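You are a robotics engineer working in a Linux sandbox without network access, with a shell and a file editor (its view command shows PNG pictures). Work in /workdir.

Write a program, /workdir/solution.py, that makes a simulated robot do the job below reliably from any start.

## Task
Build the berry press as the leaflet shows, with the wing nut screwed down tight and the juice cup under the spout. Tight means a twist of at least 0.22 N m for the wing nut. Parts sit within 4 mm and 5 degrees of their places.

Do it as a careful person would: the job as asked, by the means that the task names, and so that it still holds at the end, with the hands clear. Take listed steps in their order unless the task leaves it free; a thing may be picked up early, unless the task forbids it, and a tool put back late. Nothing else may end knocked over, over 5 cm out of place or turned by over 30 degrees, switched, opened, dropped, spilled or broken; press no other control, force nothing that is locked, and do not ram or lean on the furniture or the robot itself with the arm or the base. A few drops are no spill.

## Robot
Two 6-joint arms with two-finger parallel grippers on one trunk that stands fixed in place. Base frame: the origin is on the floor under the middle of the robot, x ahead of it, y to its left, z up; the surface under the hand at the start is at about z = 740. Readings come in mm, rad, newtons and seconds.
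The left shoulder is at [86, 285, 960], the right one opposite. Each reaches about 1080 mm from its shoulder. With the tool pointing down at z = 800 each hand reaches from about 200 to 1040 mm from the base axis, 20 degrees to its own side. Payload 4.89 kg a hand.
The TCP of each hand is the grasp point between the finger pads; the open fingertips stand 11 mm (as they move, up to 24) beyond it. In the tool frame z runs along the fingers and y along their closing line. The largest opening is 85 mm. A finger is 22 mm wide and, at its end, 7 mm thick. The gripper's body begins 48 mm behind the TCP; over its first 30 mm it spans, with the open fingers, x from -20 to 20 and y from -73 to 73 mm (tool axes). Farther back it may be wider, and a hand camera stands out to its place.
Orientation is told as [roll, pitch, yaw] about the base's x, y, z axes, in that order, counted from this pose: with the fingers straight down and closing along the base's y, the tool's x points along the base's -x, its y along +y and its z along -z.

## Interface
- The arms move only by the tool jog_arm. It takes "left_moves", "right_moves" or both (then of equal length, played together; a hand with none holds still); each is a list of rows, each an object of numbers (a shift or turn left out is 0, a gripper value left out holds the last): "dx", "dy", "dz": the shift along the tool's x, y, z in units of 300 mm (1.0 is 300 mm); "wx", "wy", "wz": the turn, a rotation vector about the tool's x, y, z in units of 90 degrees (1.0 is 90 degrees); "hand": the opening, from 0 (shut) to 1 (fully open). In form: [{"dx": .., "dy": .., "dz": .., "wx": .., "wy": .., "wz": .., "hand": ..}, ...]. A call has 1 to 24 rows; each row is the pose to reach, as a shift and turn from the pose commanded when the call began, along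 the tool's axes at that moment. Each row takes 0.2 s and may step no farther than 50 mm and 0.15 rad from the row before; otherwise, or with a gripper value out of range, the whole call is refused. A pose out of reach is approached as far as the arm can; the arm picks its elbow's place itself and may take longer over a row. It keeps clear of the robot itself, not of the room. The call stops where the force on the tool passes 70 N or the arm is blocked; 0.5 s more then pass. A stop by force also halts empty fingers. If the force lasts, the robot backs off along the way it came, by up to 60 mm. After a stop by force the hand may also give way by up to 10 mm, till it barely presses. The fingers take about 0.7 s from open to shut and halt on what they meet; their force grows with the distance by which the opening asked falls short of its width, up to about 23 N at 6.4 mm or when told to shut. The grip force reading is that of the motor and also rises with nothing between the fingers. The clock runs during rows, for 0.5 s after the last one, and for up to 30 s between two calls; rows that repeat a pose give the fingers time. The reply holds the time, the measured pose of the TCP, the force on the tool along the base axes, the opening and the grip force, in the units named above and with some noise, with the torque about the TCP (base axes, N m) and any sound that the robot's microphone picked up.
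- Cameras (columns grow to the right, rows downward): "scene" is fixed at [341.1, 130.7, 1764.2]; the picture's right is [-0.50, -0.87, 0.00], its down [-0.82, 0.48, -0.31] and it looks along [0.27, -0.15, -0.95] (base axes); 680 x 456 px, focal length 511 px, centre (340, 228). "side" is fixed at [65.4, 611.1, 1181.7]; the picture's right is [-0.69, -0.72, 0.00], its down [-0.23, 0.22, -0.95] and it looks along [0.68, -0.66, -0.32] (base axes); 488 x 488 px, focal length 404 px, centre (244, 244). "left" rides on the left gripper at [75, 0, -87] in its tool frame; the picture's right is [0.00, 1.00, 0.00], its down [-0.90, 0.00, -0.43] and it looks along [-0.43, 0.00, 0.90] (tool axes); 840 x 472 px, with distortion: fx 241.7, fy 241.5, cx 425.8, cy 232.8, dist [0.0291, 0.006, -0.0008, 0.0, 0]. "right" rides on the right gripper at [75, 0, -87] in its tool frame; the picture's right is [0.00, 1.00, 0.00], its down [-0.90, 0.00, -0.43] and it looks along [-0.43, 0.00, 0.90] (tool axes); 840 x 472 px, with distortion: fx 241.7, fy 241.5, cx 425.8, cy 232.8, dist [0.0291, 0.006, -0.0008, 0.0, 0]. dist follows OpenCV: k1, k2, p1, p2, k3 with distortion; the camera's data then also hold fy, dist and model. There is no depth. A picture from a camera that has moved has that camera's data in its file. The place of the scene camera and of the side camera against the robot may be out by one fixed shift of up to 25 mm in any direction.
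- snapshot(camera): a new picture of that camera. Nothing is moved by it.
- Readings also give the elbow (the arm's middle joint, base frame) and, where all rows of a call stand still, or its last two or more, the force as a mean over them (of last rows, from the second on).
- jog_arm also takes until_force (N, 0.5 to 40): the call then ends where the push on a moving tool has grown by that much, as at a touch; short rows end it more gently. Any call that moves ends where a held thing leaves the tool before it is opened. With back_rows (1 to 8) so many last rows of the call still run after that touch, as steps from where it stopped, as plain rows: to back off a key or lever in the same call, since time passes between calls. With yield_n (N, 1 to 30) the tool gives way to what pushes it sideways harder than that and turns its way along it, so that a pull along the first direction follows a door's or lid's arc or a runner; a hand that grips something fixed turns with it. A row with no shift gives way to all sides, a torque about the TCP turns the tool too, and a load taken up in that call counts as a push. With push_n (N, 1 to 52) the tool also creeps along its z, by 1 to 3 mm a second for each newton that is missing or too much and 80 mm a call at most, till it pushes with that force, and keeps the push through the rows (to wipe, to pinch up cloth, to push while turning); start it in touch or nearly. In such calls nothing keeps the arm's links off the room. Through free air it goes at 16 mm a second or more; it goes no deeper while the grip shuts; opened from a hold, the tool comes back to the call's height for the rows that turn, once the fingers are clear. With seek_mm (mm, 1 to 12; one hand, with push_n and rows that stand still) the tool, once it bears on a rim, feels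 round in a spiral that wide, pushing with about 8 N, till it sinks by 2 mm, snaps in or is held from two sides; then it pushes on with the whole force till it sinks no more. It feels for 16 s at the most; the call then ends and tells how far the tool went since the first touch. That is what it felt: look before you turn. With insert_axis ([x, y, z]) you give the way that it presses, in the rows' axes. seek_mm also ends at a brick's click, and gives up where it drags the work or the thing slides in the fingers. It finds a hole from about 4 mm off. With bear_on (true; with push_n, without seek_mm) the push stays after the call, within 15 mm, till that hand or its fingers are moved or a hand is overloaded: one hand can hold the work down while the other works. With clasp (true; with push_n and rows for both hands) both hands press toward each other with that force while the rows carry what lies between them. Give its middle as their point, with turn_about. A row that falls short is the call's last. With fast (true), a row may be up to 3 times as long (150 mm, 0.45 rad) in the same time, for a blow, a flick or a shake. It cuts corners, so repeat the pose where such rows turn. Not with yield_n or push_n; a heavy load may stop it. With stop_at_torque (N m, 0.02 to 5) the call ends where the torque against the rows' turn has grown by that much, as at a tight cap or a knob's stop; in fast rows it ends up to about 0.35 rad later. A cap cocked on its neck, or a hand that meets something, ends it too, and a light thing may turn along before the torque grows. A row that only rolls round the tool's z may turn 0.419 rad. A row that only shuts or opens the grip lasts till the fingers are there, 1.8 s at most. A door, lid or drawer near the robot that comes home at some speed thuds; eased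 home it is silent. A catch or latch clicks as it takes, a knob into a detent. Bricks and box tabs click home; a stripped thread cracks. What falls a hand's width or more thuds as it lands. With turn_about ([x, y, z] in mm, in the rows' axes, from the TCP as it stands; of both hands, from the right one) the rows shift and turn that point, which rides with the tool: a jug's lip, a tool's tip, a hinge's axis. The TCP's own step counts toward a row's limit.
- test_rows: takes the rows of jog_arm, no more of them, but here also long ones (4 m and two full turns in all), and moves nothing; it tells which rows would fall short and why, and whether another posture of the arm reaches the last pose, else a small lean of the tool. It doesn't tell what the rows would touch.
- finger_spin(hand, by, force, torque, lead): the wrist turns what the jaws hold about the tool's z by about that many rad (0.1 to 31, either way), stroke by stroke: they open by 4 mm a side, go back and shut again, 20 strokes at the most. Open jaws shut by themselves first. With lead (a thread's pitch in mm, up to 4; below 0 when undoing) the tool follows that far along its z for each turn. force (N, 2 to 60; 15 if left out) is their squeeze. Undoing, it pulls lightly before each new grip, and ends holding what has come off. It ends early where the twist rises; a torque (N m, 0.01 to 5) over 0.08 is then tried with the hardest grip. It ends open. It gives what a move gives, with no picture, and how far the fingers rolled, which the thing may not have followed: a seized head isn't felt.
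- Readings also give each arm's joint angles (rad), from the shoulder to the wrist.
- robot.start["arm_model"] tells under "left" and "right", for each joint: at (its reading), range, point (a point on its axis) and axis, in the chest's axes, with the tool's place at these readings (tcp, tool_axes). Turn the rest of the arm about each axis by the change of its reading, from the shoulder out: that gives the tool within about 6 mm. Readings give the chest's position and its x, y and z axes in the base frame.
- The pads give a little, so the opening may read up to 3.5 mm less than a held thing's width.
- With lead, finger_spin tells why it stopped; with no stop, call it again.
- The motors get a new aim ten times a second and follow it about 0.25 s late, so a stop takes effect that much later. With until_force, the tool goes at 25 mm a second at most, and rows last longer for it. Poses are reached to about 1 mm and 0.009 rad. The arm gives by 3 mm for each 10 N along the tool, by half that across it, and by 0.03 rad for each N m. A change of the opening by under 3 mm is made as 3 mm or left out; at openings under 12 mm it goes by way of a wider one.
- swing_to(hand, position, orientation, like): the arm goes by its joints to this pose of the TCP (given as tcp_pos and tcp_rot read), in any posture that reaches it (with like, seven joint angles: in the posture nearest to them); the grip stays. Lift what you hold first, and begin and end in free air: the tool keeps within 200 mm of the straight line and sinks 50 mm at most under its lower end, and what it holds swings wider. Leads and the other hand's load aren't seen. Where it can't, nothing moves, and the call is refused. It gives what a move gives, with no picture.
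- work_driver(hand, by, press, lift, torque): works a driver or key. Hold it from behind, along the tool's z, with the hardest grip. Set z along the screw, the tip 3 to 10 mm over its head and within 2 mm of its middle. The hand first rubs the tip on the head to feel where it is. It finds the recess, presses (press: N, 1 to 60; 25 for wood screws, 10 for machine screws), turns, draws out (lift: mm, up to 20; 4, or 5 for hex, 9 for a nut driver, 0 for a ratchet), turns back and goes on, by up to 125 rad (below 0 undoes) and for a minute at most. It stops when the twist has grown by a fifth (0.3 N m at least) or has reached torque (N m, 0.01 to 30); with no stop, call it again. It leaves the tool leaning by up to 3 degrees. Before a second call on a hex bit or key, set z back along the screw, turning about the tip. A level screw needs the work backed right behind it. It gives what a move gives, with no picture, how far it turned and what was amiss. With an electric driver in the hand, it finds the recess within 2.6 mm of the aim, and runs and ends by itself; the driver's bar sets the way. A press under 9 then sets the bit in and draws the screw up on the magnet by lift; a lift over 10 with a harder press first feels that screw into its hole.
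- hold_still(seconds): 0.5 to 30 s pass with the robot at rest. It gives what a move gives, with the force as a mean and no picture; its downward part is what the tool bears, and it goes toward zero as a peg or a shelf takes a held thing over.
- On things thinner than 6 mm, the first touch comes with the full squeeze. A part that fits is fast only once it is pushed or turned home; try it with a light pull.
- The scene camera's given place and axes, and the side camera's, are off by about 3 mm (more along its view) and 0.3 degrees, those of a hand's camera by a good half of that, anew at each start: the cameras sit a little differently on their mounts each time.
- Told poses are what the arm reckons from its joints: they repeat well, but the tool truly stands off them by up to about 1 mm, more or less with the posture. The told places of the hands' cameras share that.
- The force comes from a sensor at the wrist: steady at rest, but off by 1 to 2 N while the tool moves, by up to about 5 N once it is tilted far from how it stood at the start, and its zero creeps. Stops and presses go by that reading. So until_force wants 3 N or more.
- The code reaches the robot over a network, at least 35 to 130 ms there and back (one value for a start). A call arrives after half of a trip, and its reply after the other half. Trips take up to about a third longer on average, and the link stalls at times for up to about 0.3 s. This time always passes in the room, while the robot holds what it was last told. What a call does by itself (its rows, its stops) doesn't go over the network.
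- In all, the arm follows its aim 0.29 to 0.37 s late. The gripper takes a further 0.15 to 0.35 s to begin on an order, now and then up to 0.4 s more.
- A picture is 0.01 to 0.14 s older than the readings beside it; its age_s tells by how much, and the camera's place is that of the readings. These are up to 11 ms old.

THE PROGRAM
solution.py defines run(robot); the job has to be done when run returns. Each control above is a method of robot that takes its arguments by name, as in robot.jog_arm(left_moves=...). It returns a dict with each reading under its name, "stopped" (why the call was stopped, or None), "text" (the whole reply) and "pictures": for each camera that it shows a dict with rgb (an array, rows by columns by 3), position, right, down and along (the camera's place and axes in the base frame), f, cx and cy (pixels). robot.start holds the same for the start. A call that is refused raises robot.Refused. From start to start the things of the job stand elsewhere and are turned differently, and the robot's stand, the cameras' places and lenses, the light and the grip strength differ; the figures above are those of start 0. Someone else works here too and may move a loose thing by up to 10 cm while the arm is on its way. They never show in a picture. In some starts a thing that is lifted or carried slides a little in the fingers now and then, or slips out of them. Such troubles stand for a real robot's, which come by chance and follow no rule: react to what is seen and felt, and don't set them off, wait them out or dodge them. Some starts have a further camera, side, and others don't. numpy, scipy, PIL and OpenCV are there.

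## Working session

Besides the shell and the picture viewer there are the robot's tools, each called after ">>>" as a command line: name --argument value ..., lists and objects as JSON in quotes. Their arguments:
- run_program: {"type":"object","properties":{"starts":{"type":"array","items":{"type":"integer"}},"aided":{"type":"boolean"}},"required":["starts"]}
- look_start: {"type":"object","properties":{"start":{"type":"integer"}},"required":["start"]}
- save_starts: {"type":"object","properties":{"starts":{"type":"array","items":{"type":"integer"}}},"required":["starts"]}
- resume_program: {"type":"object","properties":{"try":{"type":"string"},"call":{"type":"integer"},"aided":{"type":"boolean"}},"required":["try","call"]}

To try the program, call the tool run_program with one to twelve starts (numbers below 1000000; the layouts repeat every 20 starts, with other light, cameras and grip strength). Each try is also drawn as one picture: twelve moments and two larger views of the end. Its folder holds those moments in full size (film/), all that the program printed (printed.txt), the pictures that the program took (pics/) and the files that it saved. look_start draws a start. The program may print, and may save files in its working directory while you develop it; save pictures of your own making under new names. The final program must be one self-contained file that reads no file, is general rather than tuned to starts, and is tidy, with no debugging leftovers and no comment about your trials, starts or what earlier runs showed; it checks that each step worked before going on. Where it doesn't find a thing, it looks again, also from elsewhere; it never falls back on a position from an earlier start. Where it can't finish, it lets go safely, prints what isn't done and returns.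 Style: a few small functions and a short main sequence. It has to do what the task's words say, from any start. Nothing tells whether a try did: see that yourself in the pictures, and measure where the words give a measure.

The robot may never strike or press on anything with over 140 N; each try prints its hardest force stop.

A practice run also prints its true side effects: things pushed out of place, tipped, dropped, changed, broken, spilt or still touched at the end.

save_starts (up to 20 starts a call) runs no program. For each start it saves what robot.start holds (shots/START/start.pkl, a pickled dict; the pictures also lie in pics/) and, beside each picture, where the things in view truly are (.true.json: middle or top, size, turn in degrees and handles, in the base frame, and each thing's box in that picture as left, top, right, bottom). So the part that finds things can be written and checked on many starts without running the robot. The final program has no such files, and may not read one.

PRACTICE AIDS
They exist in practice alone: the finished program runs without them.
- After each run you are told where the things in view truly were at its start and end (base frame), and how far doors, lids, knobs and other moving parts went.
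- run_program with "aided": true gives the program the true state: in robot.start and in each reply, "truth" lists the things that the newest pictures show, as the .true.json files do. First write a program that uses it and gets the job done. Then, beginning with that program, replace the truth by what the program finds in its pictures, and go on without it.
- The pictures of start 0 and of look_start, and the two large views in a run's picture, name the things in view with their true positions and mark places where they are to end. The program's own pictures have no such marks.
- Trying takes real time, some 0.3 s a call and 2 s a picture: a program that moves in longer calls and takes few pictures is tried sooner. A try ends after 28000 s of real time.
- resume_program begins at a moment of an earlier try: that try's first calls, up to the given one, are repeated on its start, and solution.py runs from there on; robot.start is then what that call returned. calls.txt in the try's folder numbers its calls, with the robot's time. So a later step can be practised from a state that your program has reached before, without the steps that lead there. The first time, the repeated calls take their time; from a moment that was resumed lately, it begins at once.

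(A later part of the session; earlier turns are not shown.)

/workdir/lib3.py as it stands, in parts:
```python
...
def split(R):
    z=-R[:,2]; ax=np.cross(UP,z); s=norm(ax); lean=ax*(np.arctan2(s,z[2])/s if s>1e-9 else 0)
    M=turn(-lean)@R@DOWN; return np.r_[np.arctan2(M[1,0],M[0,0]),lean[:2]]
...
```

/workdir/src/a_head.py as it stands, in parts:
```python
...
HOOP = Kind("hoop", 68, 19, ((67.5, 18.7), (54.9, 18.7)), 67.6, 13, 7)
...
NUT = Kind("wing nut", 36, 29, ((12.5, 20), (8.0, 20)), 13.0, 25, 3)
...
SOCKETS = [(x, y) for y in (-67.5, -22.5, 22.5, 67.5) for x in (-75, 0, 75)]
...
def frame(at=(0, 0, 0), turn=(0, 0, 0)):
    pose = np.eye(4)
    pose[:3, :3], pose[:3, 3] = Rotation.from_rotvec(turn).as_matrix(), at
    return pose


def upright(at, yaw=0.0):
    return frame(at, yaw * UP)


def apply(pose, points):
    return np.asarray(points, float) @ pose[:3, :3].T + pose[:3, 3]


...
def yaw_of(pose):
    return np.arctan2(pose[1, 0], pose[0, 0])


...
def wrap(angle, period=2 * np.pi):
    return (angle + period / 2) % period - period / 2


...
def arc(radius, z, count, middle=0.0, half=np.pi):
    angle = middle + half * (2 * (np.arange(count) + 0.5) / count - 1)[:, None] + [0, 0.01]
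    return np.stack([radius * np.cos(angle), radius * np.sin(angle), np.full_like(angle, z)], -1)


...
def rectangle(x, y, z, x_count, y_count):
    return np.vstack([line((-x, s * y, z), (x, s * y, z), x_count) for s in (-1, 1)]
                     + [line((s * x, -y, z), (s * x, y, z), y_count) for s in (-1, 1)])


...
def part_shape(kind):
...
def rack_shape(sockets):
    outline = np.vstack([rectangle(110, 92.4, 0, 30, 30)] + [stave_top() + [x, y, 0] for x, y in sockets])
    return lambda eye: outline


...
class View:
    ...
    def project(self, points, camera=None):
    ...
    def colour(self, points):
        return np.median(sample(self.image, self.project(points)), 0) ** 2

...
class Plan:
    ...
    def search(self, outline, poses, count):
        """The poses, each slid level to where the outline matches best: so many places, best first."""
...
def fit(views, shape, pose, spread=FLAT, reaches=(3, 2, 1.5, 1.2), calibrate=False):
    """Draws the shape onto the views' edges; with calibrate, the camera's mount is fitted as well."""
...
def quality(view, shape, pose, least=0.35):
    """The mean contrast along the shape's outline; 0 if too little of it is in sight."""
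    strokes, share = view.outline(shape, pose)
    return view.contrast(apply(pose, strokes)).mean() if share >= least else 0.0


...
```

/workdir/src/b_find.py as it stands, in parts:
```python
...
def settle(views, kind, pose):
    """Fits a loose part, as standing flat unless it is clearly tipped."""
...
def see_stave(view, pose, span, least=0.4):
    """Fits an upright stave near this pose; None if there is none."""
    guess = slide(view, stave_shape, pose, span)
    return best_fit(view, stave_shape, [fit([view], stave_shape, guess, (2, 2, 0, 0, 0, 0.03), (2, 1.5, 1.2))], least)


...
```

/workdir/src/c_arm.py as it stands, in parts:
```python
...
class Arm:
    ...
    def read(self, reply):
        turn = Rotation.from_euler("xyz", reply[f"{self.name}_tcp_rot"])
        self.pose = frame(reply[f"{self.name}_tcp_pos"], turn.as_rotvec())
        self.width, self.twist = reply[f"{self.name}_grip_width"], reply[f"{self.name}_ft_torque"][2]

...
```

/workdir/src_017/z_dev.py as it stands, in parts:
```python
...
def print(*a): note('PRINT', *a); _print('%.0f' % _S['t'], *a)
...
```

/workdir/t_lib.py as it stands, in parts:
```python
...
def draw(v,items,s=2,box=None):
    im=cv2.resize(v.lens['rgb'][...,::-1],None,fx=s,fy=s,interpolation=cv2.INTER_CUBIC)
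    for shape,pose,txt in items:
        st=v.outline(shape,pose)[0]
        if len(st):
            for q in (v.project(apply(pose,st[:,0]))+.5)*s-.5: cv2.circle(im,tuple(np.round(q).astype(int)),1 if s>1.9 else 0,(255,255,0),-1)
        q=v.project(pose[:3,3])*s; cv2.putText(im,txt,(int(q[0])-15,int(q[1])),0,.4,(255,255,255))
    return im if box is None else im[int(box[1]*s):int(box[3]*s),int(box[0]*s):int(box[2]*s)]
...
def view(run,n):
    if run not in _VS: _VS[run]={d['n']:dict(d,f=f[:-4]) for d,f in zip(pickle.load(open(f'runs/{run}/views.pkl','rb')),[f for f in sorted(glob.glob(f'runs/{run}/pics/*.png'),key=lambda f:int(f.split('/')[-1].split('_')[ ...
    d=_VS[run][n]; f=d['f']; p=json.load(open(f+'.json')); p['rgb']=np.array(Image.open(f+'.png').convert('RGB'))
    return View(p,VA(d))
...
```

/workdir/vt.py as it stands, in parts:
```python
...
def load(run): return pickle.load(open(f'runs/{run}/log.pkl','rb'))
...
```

```bash
cd /workdir && grep -n -B4 -A6 "not in its socket" runs/021_start10/notes.txt | cut -c1-200; grep -n -B7 -A3 "hoop has moved" runs/021_start19/notes.txt | cut -c1-260;  grep -n -B6 -A3 "no longer" runs/021_start31/notes.txt | cut -c1-260
```

```text
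50- 133  220.9   fit v133 stave_ 0.94 OK [564.9 194.4 802.0 y-2.455 t0.000,0.000]
51- 133  220.9 ======== True
52- 133  220.9 > achieve    4
53- 136  225.4   fit v136 stave_ 0.40 NO [546.7 374.3 752.0 y-0.023 t0.000,0.000]
54: 136  225.4   PRINT Trouble: the stave is not in its socket
55- 139  230.0   fit v139 press_ 0.86 OK [600.4 150.7 740.0 y-1.408 t0.000,0.000]
56- 139  230.0   fit v139 stave_ 0.22 NO [635.2 189.2 802.0 y2.263 t0.000,0.000]
57- 141  233.1   fit v141 press_ 0.88 OK [600.4 151.0 740.0 y-1.411 t0.000,0.000]
58- 141  233.1   fit v141 stave_ 0.56 NO [634.0 185.5 802.0 y2.253 t0.000,0.000]
59- 143  237.5   fit v143 press_ 0.88 OK [600.6 150.6 740.0 y-1.405 t0.000,0.000]
60- 143  237.5   fit v143 stave_ 0.22 NO [641.9 180.9 802.0 y2.259 t0.000,0.000]
--
84- 191  318.0   fit v191 stave_ 0.74 OK [655.2 158.7 802.0 y1.744 t0.000,0.000]
85- 191  318.0 ======== True
86- 191  318.0 > achieve    9
87- 194  323.8   fit v194 stave_ 0.35 NO [618.9 422.2 752.0 y-0.023 t0.000,0.000]
88: 194  323.8   PRINT Trouble: the stave is not in its socket
89- 197  328.3   fit v197 press_ 0.83 OK [600.6 150.5 740.0 y-1.409 t0.000,0.000]
90- 197  328.3   fit v197 stave_ 0.56 NO [545.0 136.2 802.0 y-1.401 t0.000,0.000]
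91- 199  331.3   fit v199 press_ 0.88 OK [600.6 150.6 740.0 y-1.412 t0.000,0.000]
92- 199  331.3   fit v199 stave_ 0.42 NO [541.6 137.0 802.0 y-1.405 t0.000,0.000]
93- 201  335.7   fit v201 press_ 0.85 OK [600.6 150.2 740.0 y-1.403 t0.000,0.000]
94- 201  335.7   fit v201 stave_ 0.30 NO [543.2 148.2 802.0 y-1.398 t0.000,0.000]
121- 254  423.6   fit v254 stave_ 0.86 OK [812.2 138.7 802.0 y-0.050 t0.000,0.000]
122- 254  423.6 ======== True
123- 254  423.6 > achieve    hoop 156
124- 257  430.9   parts v257 hoop[884.2 -78.6 752.0 y0.000 t0.000,0.000] 0.91 wing[667.1 -57.3 752.0 y1.568 t0.000,0.000] 0.98 spac[761.7 -282.2 740.0 y0.001 t0.000,0.000] 0.95 spac[931.4 -297.3 740.0 y0.000 t0.000,0.000] 0.94 wash[753.6 -180.4 740.0 y0.009 t0
125- 261  436.9   parts v261 hoop[884.5 -79.2 752.0 y-0.000 t0.000,0.000] 0.93 cup[877.1 -196.8 752.0 y0.000 t0.000,0.000] 0.96 spac[932.1 -298.6 740.0 y0.000 t0.000,0.000] 0.85
126- 263  440.5   again (v261 v263) [884.7 -79.1 752.0 y-0.000 t0.000,0.000] 0.50 TRUE [884.0, -80.0, 761.0] t0
127- 266  444.9   again (v266) [898.6 -55.4 740.0 y-0.000 t0.000,0.000] 0.32 TRUE [884.0, -80.0, 761.0] t0
128: 266  444.9   PRINT Trouble: the hoop has moved
129- 269  450.6   fit v269 press_ 0.89 OK [813.6 196.1 740.0 y-1.619 t0.000,0.000]
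130- 269  450.6   fit v269 <lambd 0.19 NO [813.5 196.4 908.3 y-1.619 t0.020,-0.015]
131- 271  453.6   fit v271 press_ 0.93 OK [812.9 196.5 740.0 y-1.611 t0.000,0.000]
132- 271  453.6   fit v271 <lambd 0.14 NO [812.4 196.7 905.3 y-1.611 t-0.029,0.008]
133- 273  458.1   fit v273 press_ 0.91 OK [814.0 195.9 740.0 y-1.618 t0.000,0.000]
134- 273  458.1   fit v273 <lambd 0.17 NO [813.9 196.5 907.0 y-1.618 t0.003,0.017]
135- 277  463.6   parts v277 hoop[884.2 -78.5 752.0 y0.000 t0.000,0.000] 0.90 wing[667.1 -57.3 752.0 y1.566 t0.000,0.000] 0.97 spac[690.5 -267.0 740.0 y-0.022 t0.000,0.000] 0.96 spac[761.6 -282.0 740.0 y0.046 t0.000,0.000] 0.95 spac[931.3 -297.3 740.0 y0.000 t
136- 281  469.2   parts v281 hoop[884.6 -79.1 752.0 y-0.000 t0.000,0.000] 0.92 cup[877.1 -196.7 752.0 y0.000 t0.000,0.000] 0.95 spac[932.1 -298.6 740.0 y0.000 t0.000,0.000] 0.84
137- 284  473.3   again (v281 v284) [884.6 -79.0 752.0 y0.000 t0.000,0.000] 0.48 TRUE [884.0, -80.0, 761.0] t0
138- 287  477.7   again (v287) [898.2 -55.8 740.0 y0.000 t0.000,0.000] 0.27 TRUE [884.0, -80.0, 761.0] t0
139: 287  477.7   PRINT Trouble: the hoop has moved
140- 290  483.3   fit v290 press_ 0.89 OK [813.7 196.1 740.0 y-1.616 t0.000,0.000]
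141- 290  483.3   fit v290 <lambd 0.20 NO [813.7 196.2 908.3 y-1.616 t0.007,-0.018]
142- 292  486.3   fit v292 press_ 0.92 OK [813.4 196.2 740.0 y-1.608 t0.000,0.000]
145- 297  511.7   fit v297 press_ 0.84 OK [671.5 218.3 740.0 y-1.515 t0.000,0.000]
146- 297  511.7   fit v297 <lambd 0.86 OK [671.5 218.0 858.2 y-1.515 t0.015,-0.016]
147- 297  511.7 ======== True
148- 297  511.7 > achieve    spacer 146
149- 300  516.5   parts v300 wing[568.1 -55.4 740.0 y1.566 t0.000,0.000] 0.93 wash[723.2 -304.8 752.0 y-0.001 t0.000,0.000] 0.92 cup[627.5 -287.7 740.0 y-0.000 t0.000,0.000] 0.91 spac[565.2 -158.5 740.0 y0.005 t0.000,0.000] 0.86 spac[790.4 -226.3 740.0 y0.000 
150- 304  521.9   parts v304 cup[627.9 -288.2 740.0 y-0.000 t0.000,0.000] 0.92 wing[567.2 -60.3 752.0 y1.564 t0.000,0.000] 0.91 wash[729.6 -308.7 740.0 y-0.000 t0.000,0.000] 0.88 spac[563.9 -160.2 752.0 y-0.001 t0.000,0.000] 0.83
151: 306  525.1   PRINT Trouble: the spacer is no longer where it was seen
152- 309  530.8   fit v309 press_ 0.86 OK [671.6 217.8 740.0 y-1.515 t0.000,0.000]
153- 309  530.8   fit v309 <lambd 0.22 NO [671.4 217.5 882.9 y-1.515 t-0.005,-0.005]
154- 311  533.9   fit v311 press_ 0.86 OK [671.7 217.5 740.0 y-1.512 t0.000,0.000]
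```

```bash
cd /workdir && cat > t8.py <<'EOF'
exec(open('t_lib.py').read())
def crop(run,n,items,c,h=60,s=3,size=400):
    v=view(run,n); c=v.project(np.array(c,float)); x,y=int(np.clip(c[0]-h,0,840-2*h)),int(np.clip(c[1]-h,0,472-2*h))
    return cv2.resize(draw(v,items,s,(x,y,x+2*h,y+2*h)),(size,size),interpolation=cv2.INTER_AREA if 2*h*s>size else cv2.INTER_CUBIC)
if __name__=='__main__':
    N=part_shape(NUT)
    r='021_start23'
    a=[crop(r,397,[],(619,127,975),70),crop(r,397,[(N,upright((619.4,127.1,961.6),-.615),'')],(619,127,975),70),crop(r,411,[],(619,127,975),70),crop(r,502,[(N,upright((618,126.8,953.5),.252),'')],(619,127,975),70)]
    r='021_start10'
    b=[crop(r,136,[],(546.7,374.3,850),50),crop(r,194,[(stave_shape,upright((618.9,422.2,752),-.023),'')],(618.9,422.2,850),50),crop(r,141,[(stave_shape,upright((634,185.5,802),2.253),'')],(634,185,900),50),crop(r,197,[(stave_shape,upright((545,136.2,802),-1.4),'')],(545,136,900),50)]
    r='021_start19'; H=part_shape(HOOP)
    c=[cv2.resize(draw(view(r,n),[(H,frame((884.3,-79.3,752)),'')],2),(800,450)) for n in(263,266)]
    cv2.imwrite('v/a.png',np.vstack([np.hstack(a),np.hstack(b),np.hstack(c)]))
EOF
python3 t8.py
```

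```text
(no output)
```

View /workdir/v/a.png

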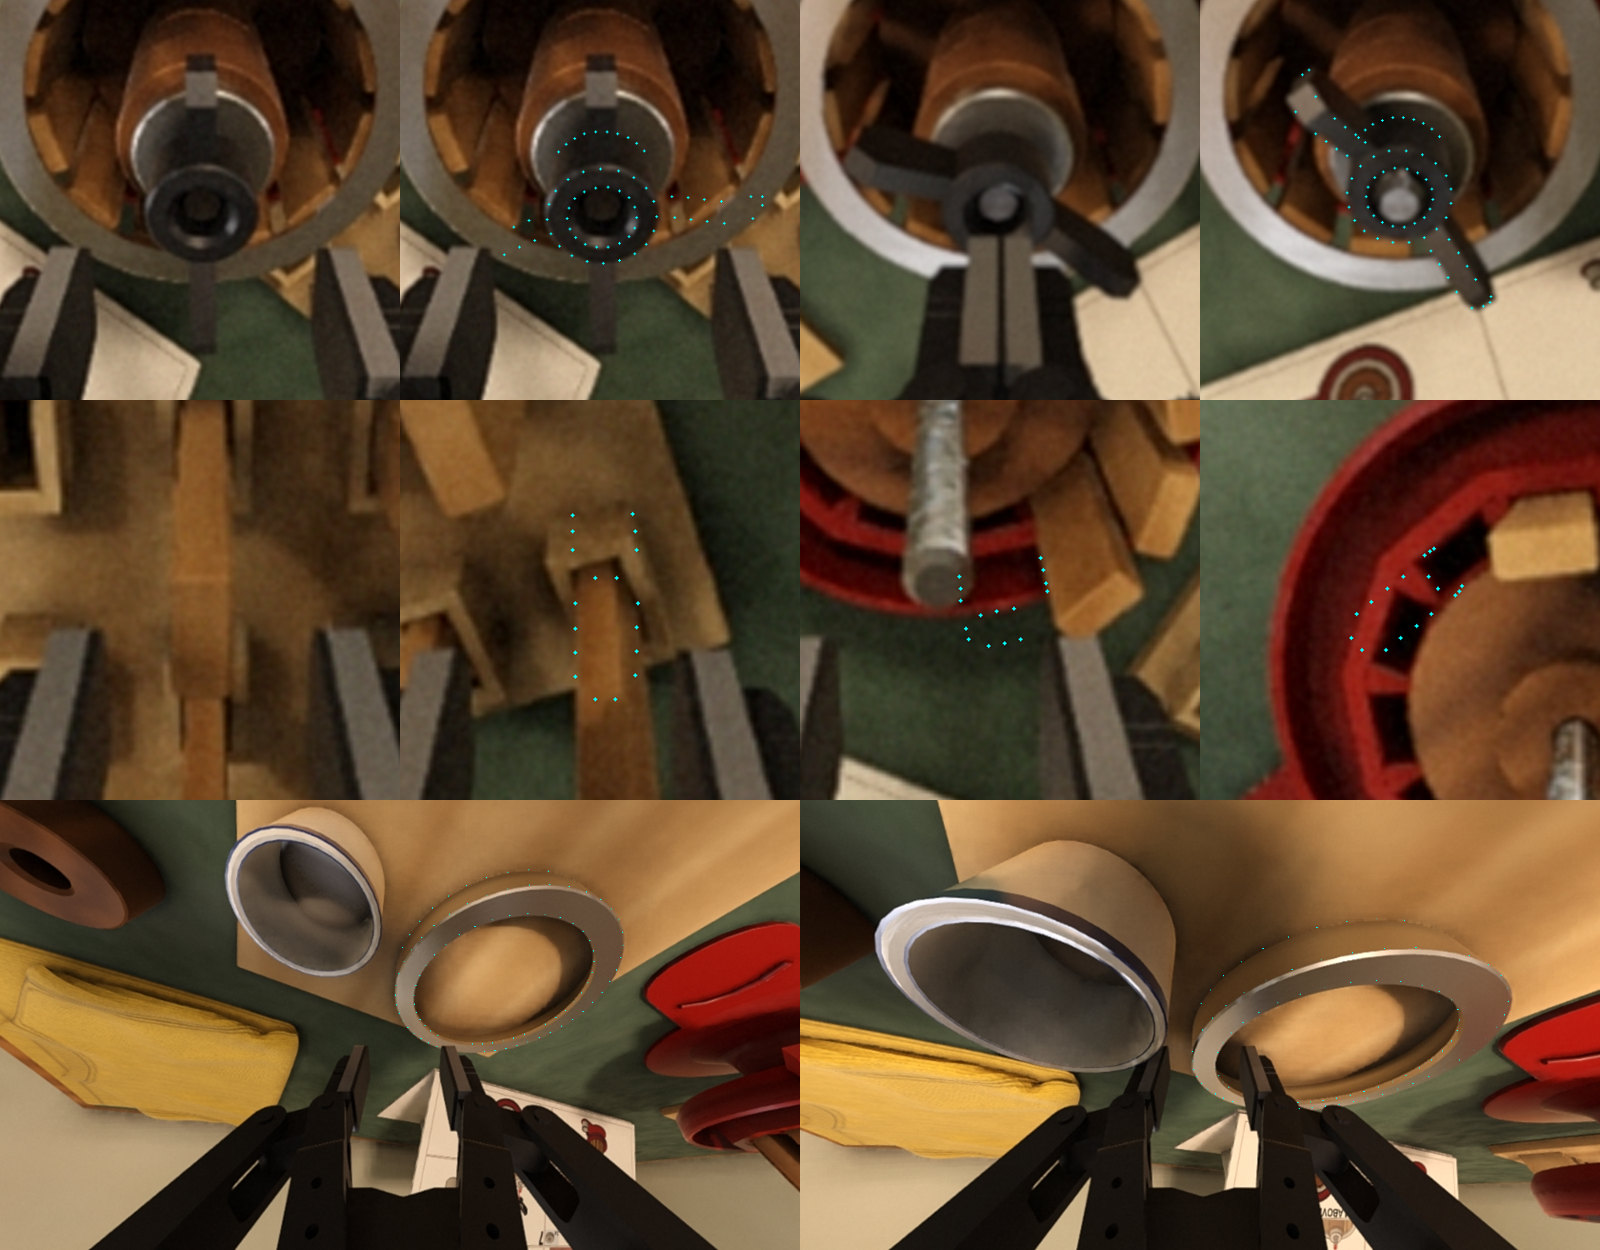

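```bash
cd /workdir && cat > t9.py <<'EOF'
from t8 import *
H=part_shape(HOOP)
for n in(263,266,284,287):
    v=view('021_start19',n); p=frame((884.3,-79.3,752)); q=settle([v],HOOP,p)
    print(n,'%.2f'%quality(v,H,p,.2),fp(q),'%.2f'%quality(v,H,q,.2),'%.2f'%quality(v,H,upright((898.6,-55.4,740)),.2),['%.2f'%quality(v,lambda e:arc(r,z,40),p,.1) for r,z in((67.5,18.7),(54.9,18.7),(67.6,.3),(54.9,.3))])
cv2.imwrite('v/a.png',np.vstack([np.hstack([draw(view('021_start10',n),[(stave_shape,upright(at,-.03),'')],1) for n,at in((136,(544,374,752)),(194,(621,417,752)))])]))
EOF
python3 t9.py; grep -n "stave_ \|rack\|<lambd" runs/021_start10/notes.txt | grep "752.0" | cut -c1-120; grep -h "again" runs/021_start*/notes.txt | sed 's/.*\] \([-0-9.]*\) *\(TRUE.*\)\?$/\1/' | sort -n | head -20 | tr '\n' ' '
```

```text
263 0.74 [884.9 -79.2 752.0 y-0.000 t0.000,0.000] 0.80 0.20 ['0.78', '0.76', '0.46', '0.39']
266 0.45 [885.0 -79.0 752.0 y0.000 t0.000,0.000] 0.56 0.62 ['0.55', '0.47', '0.39', '0.31']
284 0.74 [884.6 -79.0 752.0 y-0.000 t0.000,0.000] 0.79 0.21 ['0.78', '0.75', '0.45', '0.40']
287 0.42 [885.0 -78.9 752.0 y0.000 t0.000,0.000] 0.55 0.63 ['0.55', '0.38', '0.38', '0.30']
19:  58   99.8   fit v58 <lambd 0.76 OK [620.5 394.6 752.0 y-0.030 t0.000,0.000]
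20:  61  104.3   fit v61 stave_ 0.50 OK [540.8 328.5 752.0 y-0.027 t0.000,0.000]
36: 105  175.8   fit v105 stave_ 0.55 OK [620.1 326.2 752.0 y-0.035 t0.000,0.000]
44: 119  196.4   fit v119 stave_ 0.67 OK [694.4 324.1 752.0 y-0.029 t0.000,0.000]
53: 136  225.4   fit v136 stave_ 0.40 NO [546.7 374.3 752.0 y-0.023 t0.000,0.000]
61: 145  241.2   fit v145 <lambd 0.79 OK [620.2 394.7 752.0 y-0.030 t0.000,0.000]
62: 147  243.8   fit v147 stave_ 0.41 OK [622.1 371.4 752.0 y-0.041 t0.000,0.000]
70: 161  266.4   fit v161 stave_ 0.70 OK [695.3 369.0 752.0 y-0.033 t0.000,0.000]
79: 179  297.7   fit v179 stave_ 0.59 OK [548.0 418.8 752.0 y-0.025 t0.000,0.000]
87: 194  323.8   fit v194 stave_ 0.35 NO [618.9 422.2 752.0 y-0.023 t0.000,0.000]
95: 203  339.3   fit v203 <lambd 0.80 OK [606.9 338.0 752.0 y0.309 t0.000,0.000]
96: 205  341.9   fit v205 stave_ 0.77 OK [672.6 380.4 752.0 y0.302 t0.000,0.000]
105: 223  375.2   fit v223 stave_ 0.47 OK [517.0 379.8 752.0 y0.325 t0.000,0.000]
113: 237  398.4   fit v237 stave_ 0.53 OK [587.3 400.9 752.0 y0.296 t0.000,0.000]
122: 255  430.1   fit v255 stave_ 0.74 OK [663.8 421.1 752.0 y0.279 t0.000,0.000]
130: 269  452.3   fit v269 stave_ 0.61 OK [545.6 292.7 752.0 y0.307 t0.000,0.000]
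139: 285  479.6   fit v285 stave_ 0.58 OK [604.4 357.2 752.0 y0.302 t0.000,0.000]
0.21 0.24 0.27 0.29 0.30 0.32 0.32 0.34 0.35 0.35 0.35 0.37 0.38 0.38 0.46 0.48 0.48 0.50 0.50 0.51 
```

View /workdir/v/a.png

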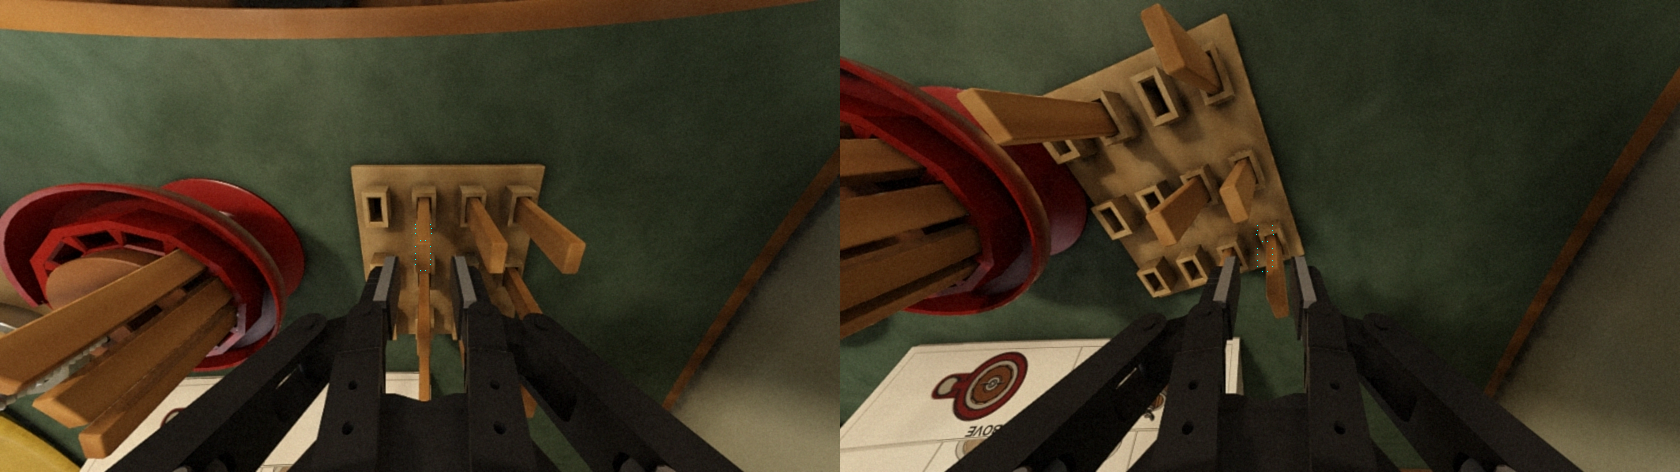

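```bash
cd /workdir && cat > t10.py <<'EOF'
exec(open('t_lib.py').read())
import re
def P(s):
    a=s.strip('[]').split(); t=[float(x) for x in a[4][1:].split(',')]
    return frame([float(x) for x in a[:3]],(*t,0))@upright((0,0,0),float(a[3][1:]))
PAT=r'(\[[-0-9. ]+ y[-0-9.]+ t[-0-9.,]+\])'
if __name__=='__main__':
  for run in [r.split('/')[-1] for r in sorted(glob.glob('runs/021_*'))]:
    L=open(f'runs/{run}/notes.txt').read().split('\n'); rack=None; socks=list(SOCKETS); o=[]; pk=[]; nut=[]; press=None
    for i,l in enumerate(L):
        m=re.search(r'fit v(\d+) (\S+) ([-0-9.]+) (OK|NO) '+PAT,l)
        if 'release' in l: rel=P(re.search(PAT,l).group(1))
        if ' load [' in l and 'take' not in l: load=P(re.search(PAT,l).group(1))
        if not m: continue
        p=P(m.group(5)); n=int(m.group(1))
        if m.group(2)=='press_': press=p
        if m.group(2)=='<lambd' and p[2,3]==752: rack=p
        if m.group(2)=='stave_' and p[2,3]==752:
            v=view(run,n); sh=rack_shape(socks); r=fit([v],sh,rack); e=r@frame((*socks[0],0)); s=see_stave(v,e,4,0)
            e0=rack@frame((*socks[0],0))
            o.append('%.2f/%.2f(%.0f,%.0f)'%(quality(v,sh,r,.15),quality(v,stave_shape,s,.15),*(s-e)[:2,3]))
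            socks=socks[1:]+(socks[:1] if m.group(4)=='NO' else [])
        if m.group(2)=='stave_' and p[2,3]==802:
            v=view(run,n); c=v.colour(apply(p,rectangle(7,2,110,4,2)[:,0])); pk.append('%s%s:%.2f,%.2f'%(m.group(3),'' if m.group(4)=='OK' else '!',c[0]/c[1],c[1]/c[2]))
        if m.group(2)=='shape' and 955<p[2,3]<970 and m.group(4)=='OK': nut.append('%s dyaw %.2f'%(m.group(3),wrap(yaw_of(p)-yaw_of(rel@load),np.pi)))
    print(run[4:],*o); print('    ',*pk); print('    ',nut)
EOF
python3 t10.py
```

```text
start1 0.65/0.62(0,-1) 0.74/0.72(1,-1) 0.73/0.82(1,-0) 0.60/0.62(1,-0) 0.72/0.65(0,-1) 0.80/0.80(1,-0) 0.71/0.64(1,-1) 0.79/0.71(1,-0) 0.78/0.88(1,-0) 0.69/0.64(3,-0) 0.77/0.70(1,-1) 0.80/0.78(1,-0)
     0.97:1.45,1.90 0.87:1.55,1.99 0.93:1.54,2.05 0.72:1.55,2.00 0.95:1.54,2.04 0.97:1.46,1.91 0.96:1.45,1.96 0.93:1.44,1.89 0.83:1.45,1.90 0.95:1.51,2.01 0.84:1.41,1.81 0.85:1.46,1.87
     ['0.62 dyaw 0.03']
start10 0.56/0.50(0,-1) 0.64/0.55(1,-1) 0.65/0.67(0,-1) 0.54/0.39(3,-0) 0.68/0.44(-0,0) 0.75/0.72(0,-1) 0.61/0.59(3,-0) -0.02/0.20(3,-4) 0.73/0.78(2,-1) 0.63/0.46(3,1) 0.70/0.53(0,-2) 0.40/0.73(4,-3) 0.75/0.61(3,-0) 0.58/0.58(3,-2)
     0.91:1.43,2.01 0.81:1.53,2.17 0.94:1.50,2.17 0.22!:7.75,2.16 0.56!:0.93,1.60 0.22!:6.91,1.47 0.72:1.54,2.08 0.95:1.37,1.88 0.74:1.42,2.01 0.56!:6.14,1.59 0.42!:109.56,2.92 0.30!:25.95,2.24 0.79:1.32,1.76 0.91:1.50,2.13 0.81:1.30,1.74 0.91:1.41,2.03 0.85:1.37,1.84 0.80:1.34,1.81
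     ['0.50 dyaw -0.00']
start17 0.60/0.59(2,-1) 0.72/0.68(0,0) 0.71/0.84(1,-1) 0.57/0.66(2,-1) 0.71/0.67(0,0) 0.77/0.80(1,-1) 0.67/0.64(1,-1) 0.77/0.59(1,-1) 0.76/0.81(1,-1) 0.67/0.69(3,0) 0.83/0.61(-1,0) 0.82/0.80(1,-1)
     0.93:1.51,2.14 0.88:1.60,2.18 0.90:1.60,2.26 0.75:1.60,2.17 0.91:1.56,2.13 0.82:1.44,1.97 0.77:1.43,1.96 0.92:1.48,2.07 0.73:1.46,1.98 0.93:1.58,2.26 0.83:1.44,1.98 0.84:1.48,2.07
     ['0.56 dyaw 0.01']
start18 0.60/0.69(-0,-1) 0.69/0.81(-0,-0) 0.73/0.79(1,-1) 0.63/0.74(1,-0) 0.74/0.75(0,-0) 0.79/0.86(1,-1) 0.73/0.65(0,-1) 0.77/0.64(-1,-0) 0.78/0.79(1,-1) 0.69/0.72(1,0) 0.81/0.68(-1,-1) 0.82/0.78(1,-1)
     0.98:1.40,1.77 0.86:1.47,1.83 0.97:1.51,1.99 0.78:1.47,1.77 0.97:1.46,1.92 0.87:1.39,1.78 0.83:1.34,1.70 0.96:1.37,1.79 0.77:1.30,1.67 0.97:1.44,1.88 0.81:1.30,1.61 0.87:1.34,1.69
     ['0.62 dyaw 0.00']
start19 0.59/0.70(3,-1) 0.70/0.76(-0,-1) 0.77/0.87(0,-0) 0.61/0.73(1,-1) 0.71/0.71(1,-1) 0.79/0.84(1,-1) 0.69/0.64(1,-1) 0.78/0.72(1,-1) 0.78/0.79(1,-1) 0.70/0.69(2,-1) 0.81/0.69(1,-1) 0.82/0.85(0,-1)
     0.97:1.44,1.91 0.88:1.55,1.99 0.94:1.53,2.06 0.78:1.52,1.97 0.95:1.51,1.98 0.96:1.43,1.89 0.96:1.40,1.88 0.94:1.42,1.89 0.87:1.39,1.80 0.95:1.50,2.06 0.85:1.37,1.79 0.86:1.41,1.85
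     ['0.56 dyaw -0.00']
start22 0.62/0.47(-2,-1) 0.74/0.59(2,-1) 0.71/0.84(1,-1) 0.62/0.72(1,-1) 0.71/0.49(2,1) 0.78/0.82(1,-0) 0.68/0.66(1,-1) 0.78/0.67(1,-0) 0.79/0.85(1,-0) 0.68/0.69(3,-1) 0.79/0.63(1,-1) 0.81/0.78(1,-1)
     0.96:1.49,2.17 0.91:1.60,2.29 0.93:1.59,2.35 0.72:1.57,2.25 0.92:1.50,2.14 0.74:1.49,2.14 0.69:1.41,2.01 0.92:1.47,2.14 0.80:1.40,2.00 0.94:1.54,2.30 0.86:1.37,1.88 0.84:1.42,2.04
     ['0.62 dyaw -0.00']
start23 0.54/0.53(2,-1) 0.68/0.62(0,-1) 0.70/0.83(1,-1) 0.61/0.54(2,-1) 0.71/0.55(1,-0) 0.75/0.84(1,-1) 0.65/0.54(3,-0) 0.75/0.59(0,-1) 0.79/0.83(1,-1) 0.67/0.60(3,-1) 0.77/0.59(1,-0) 0.78/0.79(1,-1)
     0.91:1.46,2.01 0.83:1.56,2.10 0.93:1.55,2.21 0.68:1.55,2.01 0.94:1.49,2.05 0.96:1.43,2.02 0.96:1.39,1.90 0.95:1.41,1.93 0.78:1.39,1.89 0.95:1.48,2.13 0.85:1.37,1.85 0.82:1.40,1.90
     ['0.49 dyaw -1.39']
start24 0.53/0.56(2,0) 0.61/0.58(1,0) 0.66/0.77(1,-1) 0.65/0.69(1,0) 0.70/0.66(0,0) 0.73/0.72(1,-1) 0.70/0.61(1,0) 0.74/0.63(1,0) 0.75/0.84(1,-1) 0.67/0.66(2,-0) 0.79/0.54(1,0) 0.81/0.70(1,-0)
     0.98:1.31,1.70 0.79:1.36,1.69 0.95:1.40,1.88 0.72:1.39,1.78 0.95:1.37,1.84 0.82:1.29,1.71 0.81:1.24,1.63 0.96:1.28,1.67 0.66:1.25,1.62 0.94:1.34,1.78 0.81:1.23,1.55 0.85:1.25,1.60
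     ['0.64 dyaw 0.00']
start26 0.66/0.86(-0,-0) 0.68/0.88(0,-0) 0.71/0.77(1,1) 0.61/0.81(2,-0) 0.74/0.80(0,-0) 0.77/0.78(1,-1) 0.76/0.79(1,-0) 0.80/0.70(1,1) 0.78/0.81(1,-0) 0.77/0.77(1,-1) 0.83/0.80(0,-1) 0.80/0.82(1,-1)
     0.89:1.36,1.72 0.69:1.40,1.70 0.96:1.48,1.97 0.82:1.38,1.66 0.97:1.45,1.93 0.96:1.35,1.80 0.96:1.36,1.84 0.97:1.33,1.75 0.80:1.29,1.63 0.97:1.38,1.82 0.79:1.29,1.61 0.77:1.30,1.65
     ['0.66 dyaw 0.00']
start29 0.60/0.75(-0,-1) 0.71/0.81(0,-1) 0.73/0.88(0,-1) 0.67/0.87(1,-0) 0.74/0.76(0,-0) 0.78/0.73(1,-1) 0.69/0.79(2,-1) 0.81/0.73(1,-0) 0.80/0.84(1,-1) 0.73/0.71(1,-1) 0.83/0.72(-0,1) 0.82/0.83(1,-0)
     0.98:1.30,1.74 0.68:1.40,1.76 0.98:1.43,1.92 0.77:1.38,1.81 0.98:1.44,1.98 0.97:1.31,1.82 0.97:1.31,1.80 0.98:1.31,1.77 0.88:1.27,1.67 0.96:1.37,1.85 0.82:1.17,1.60 0.82:1.28,1.67
     ['0.67 dyaw 0.01', '0.61 dyaw -0.42']
start31 0.61/0.59(2,-1) 0.68/0.57(-0,-1) 0.72/0.86(1,-1) 0.59/0.55(1,-1) 0.70/0.60(0,-1) 0.74/0.82(1,-0) 0.67/0.57(1,-1) 0.73/0.55(0,-1) 0.79/0.83(1,-0) 0.71/0.60(0,0) 0.78/0.55(-0,-1) 0.82/0.81(1,-0)
     0.95:1.48,1.94 0.84:1.58,2.00 0.93:1.59,2.11 0.74:1.63,2.07 0.93:1.56,2.04 0.79:1.45,1.81 0.75:1.44,1.84 0.91:1.46,1.94 0.77:1.46,1.90 0.92:1.57,2.13 0.84:1.45,1.90 0.84:1.48,1.90
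     ['0.55 dyaw -0.00']
start8 0.59/0.60(1,-1) 0.63/0.61(0,-1) 0.68/0.74(0,-1) 0.60/0.58(1,-1) 0.67/0.63(1,-1) 0.75/0.75(1,-1) 0.71/0.61(1,-1) 0.75/0.63(1,-1) 0.75/0.75(2,-0) 0.70/0.62(2,-1) 0.76/0.58(1,-1) 0.81/0.73(1,-0)
     0.90:1.58,2.13 0.83:1.68,2.19 0.95:1.70,2.35 0.74:1.67,2.18 0.93:1.66,2.25 0.82:1.57,2.13 0.81:1.53,2.02 0.92:1.58,2.09 0.81:1.54,2.09 0.91:1.68,2.37 0.86:1.53,2.05 0.86:1.58,2.12
     ['0.52 dyaw 0.00']
```

```bash
cd /workdir && python3 -c "
import pickle
T=pickle.load(open('runs/021_start10/trace.pkl','rb'))
for i in range(177,194):
    r=T[i]; st=[t['centre'][:2] for t in r.get('truth') or [] if t['name']=='stave' and t['centre'][2]<830]
    print(i+1,r['time'],r.get('left_tcp_pos'),r.get('left_wrist_force'),r.get('left_grip_width'),st[:4])"
```

```text
178 297.7 [546.5, 419.4, 898.0] [0.3, 0.0, 0.0] 28.0 [[547.0, 464.0], [546.0, 419.0], [545.0, 374.0], [622.0, 462.0]]Traceback (most recent call last):
  File "<string>", line 6, in <module>
    print(i+1,r['time'],r.get('left_tcp_pos'),r.get('left_wrist_force'),r.get('left_grip_width'),st[:4])
              ~^^^^^^^^
KeyError: 'time'
```

```bash
cd /workdir && python3 -c "
import pickle
T=pickle.load(open('runs/021_start10/trace.pkl','rb'))
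for i in range(177,194):
    r=T[i]; st=[t['centre'][:2] for t in r.get('truth') or [] if t['name']=='stave' and t['centre'][2]<830]
    print(i+1,r.get('time'),r.get('left_tcp_pos'),r.get('left_wrist_force'),r.get('left_grip_width'),st[:4])"
```

```text
178 297.7 [546.5, 419.4, 898.0] [0.3, 0.0, 0.0] 28.0 [[547.0, 464.0], [546.0, 419.0], [545.0, 374.0], [622.0, 462.0]]
179 None None None None [[547.0, 464.0], [546.0, 419.0], [545.0, 374.0], [622.0, 462.0]]
180 298.9 [548.3, 419.5, 894.0] [0.3, 0.7, 0.0] 28.0 [[547.0, 464.0], [546.0, 419.0], [545.0, 374.0], [622.0, 462.0]]
181 300.8 [547.2, 418.0, 869.9] [-0.6, 0.2, 0.0] 28.0 [[547.0, 464.0], [546.0, 419.0], [545.0, 374.0], [622.0, 462.0]]
182 302.1 [547.3, 418.0, 869.9] [-0.5, 0.4, 0.2] 10.1 [[547.0, 464.0], [546.0, 419.0], [545.0, 374.0], [622.0, 462.0]]
183 303.8 [547.8, 418.9, 909.9] [-0.2, 0.1, -1.2] 10.1 [[547.0, 464.0], [545.0, 374.0], [622.0, 462.0], [621.0, 417.0]]
184 308.7 [670.8, 185.4, 960.4] [0.0, 0.0, -0.4] 10.1 [[515.0, 379.0], [542.0, 293.0], [586.0, 401.0], [600.0, 359.0]]
185 310.2 [676.7, 163.3, 959.9] [0.3, -0.1, -0.3] 10.1 [[515.0, 379.0], [542.0, 293.0], [586.0, 401.0], [600.0, 359.0]]
186 None None None None [[515.0, 379.0], [542.0, 293.0], [586.0, 401.0], [600.0, 359.0]]
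187 312.0 [654.2, 163.1, 966.5] [0.5, 0.4, 0.0] 10.1 [[515.0, 379.0], [542.0, 293.0], [586.0, 401.0], [600.0, 359.0]]
188 314.3 [653.9, 162.8, 934.1] [1.9, -0.8, 0.1] 10.1 [[515.0, 379.0], [542.0, 293.0], [586.0, 401.0], [600.0, 359.0]]
189 316.1 [654.0, 162.8, 934.1] [0.6, 0.4, -0.4] 17.9 [[515.0, 379.0], [542.0, 293.0], [586.0, 401.0], [600.0, 359.0]]
190 318.0 [653.9, 163.0, 1029.9] [0.0, 0.6, -0.2] 17.9 [[515.0, 379.0], [542.0, 293.0], [586.0, 401.0], [600.0, 359.0]]
191 None None None None [[515.0, 379.0], [542.0, 293.0], [586.0, 401.0], [600.0, 359.0]]
192 321.9 [620.2, 417.0, 1030.4] [0.2, 0.2, -0.2] 28.0 [[515.0, 379.0], [542.0, 293.0], [586.0, 401.0], [600.0, 359.0]]
193 323.8 [620.7, 416.4, 898.4] [-0.3, -0.1, 0.0] 28.0 [[515.0, 379.0], [542.0, 293.0], [586.0, 401.0], [600.0, 359.0]]
194 None None None None [[515.0, 379.0], [542.0, 293.0], [586.0, 401.0], [600.0, 359.0]]
```

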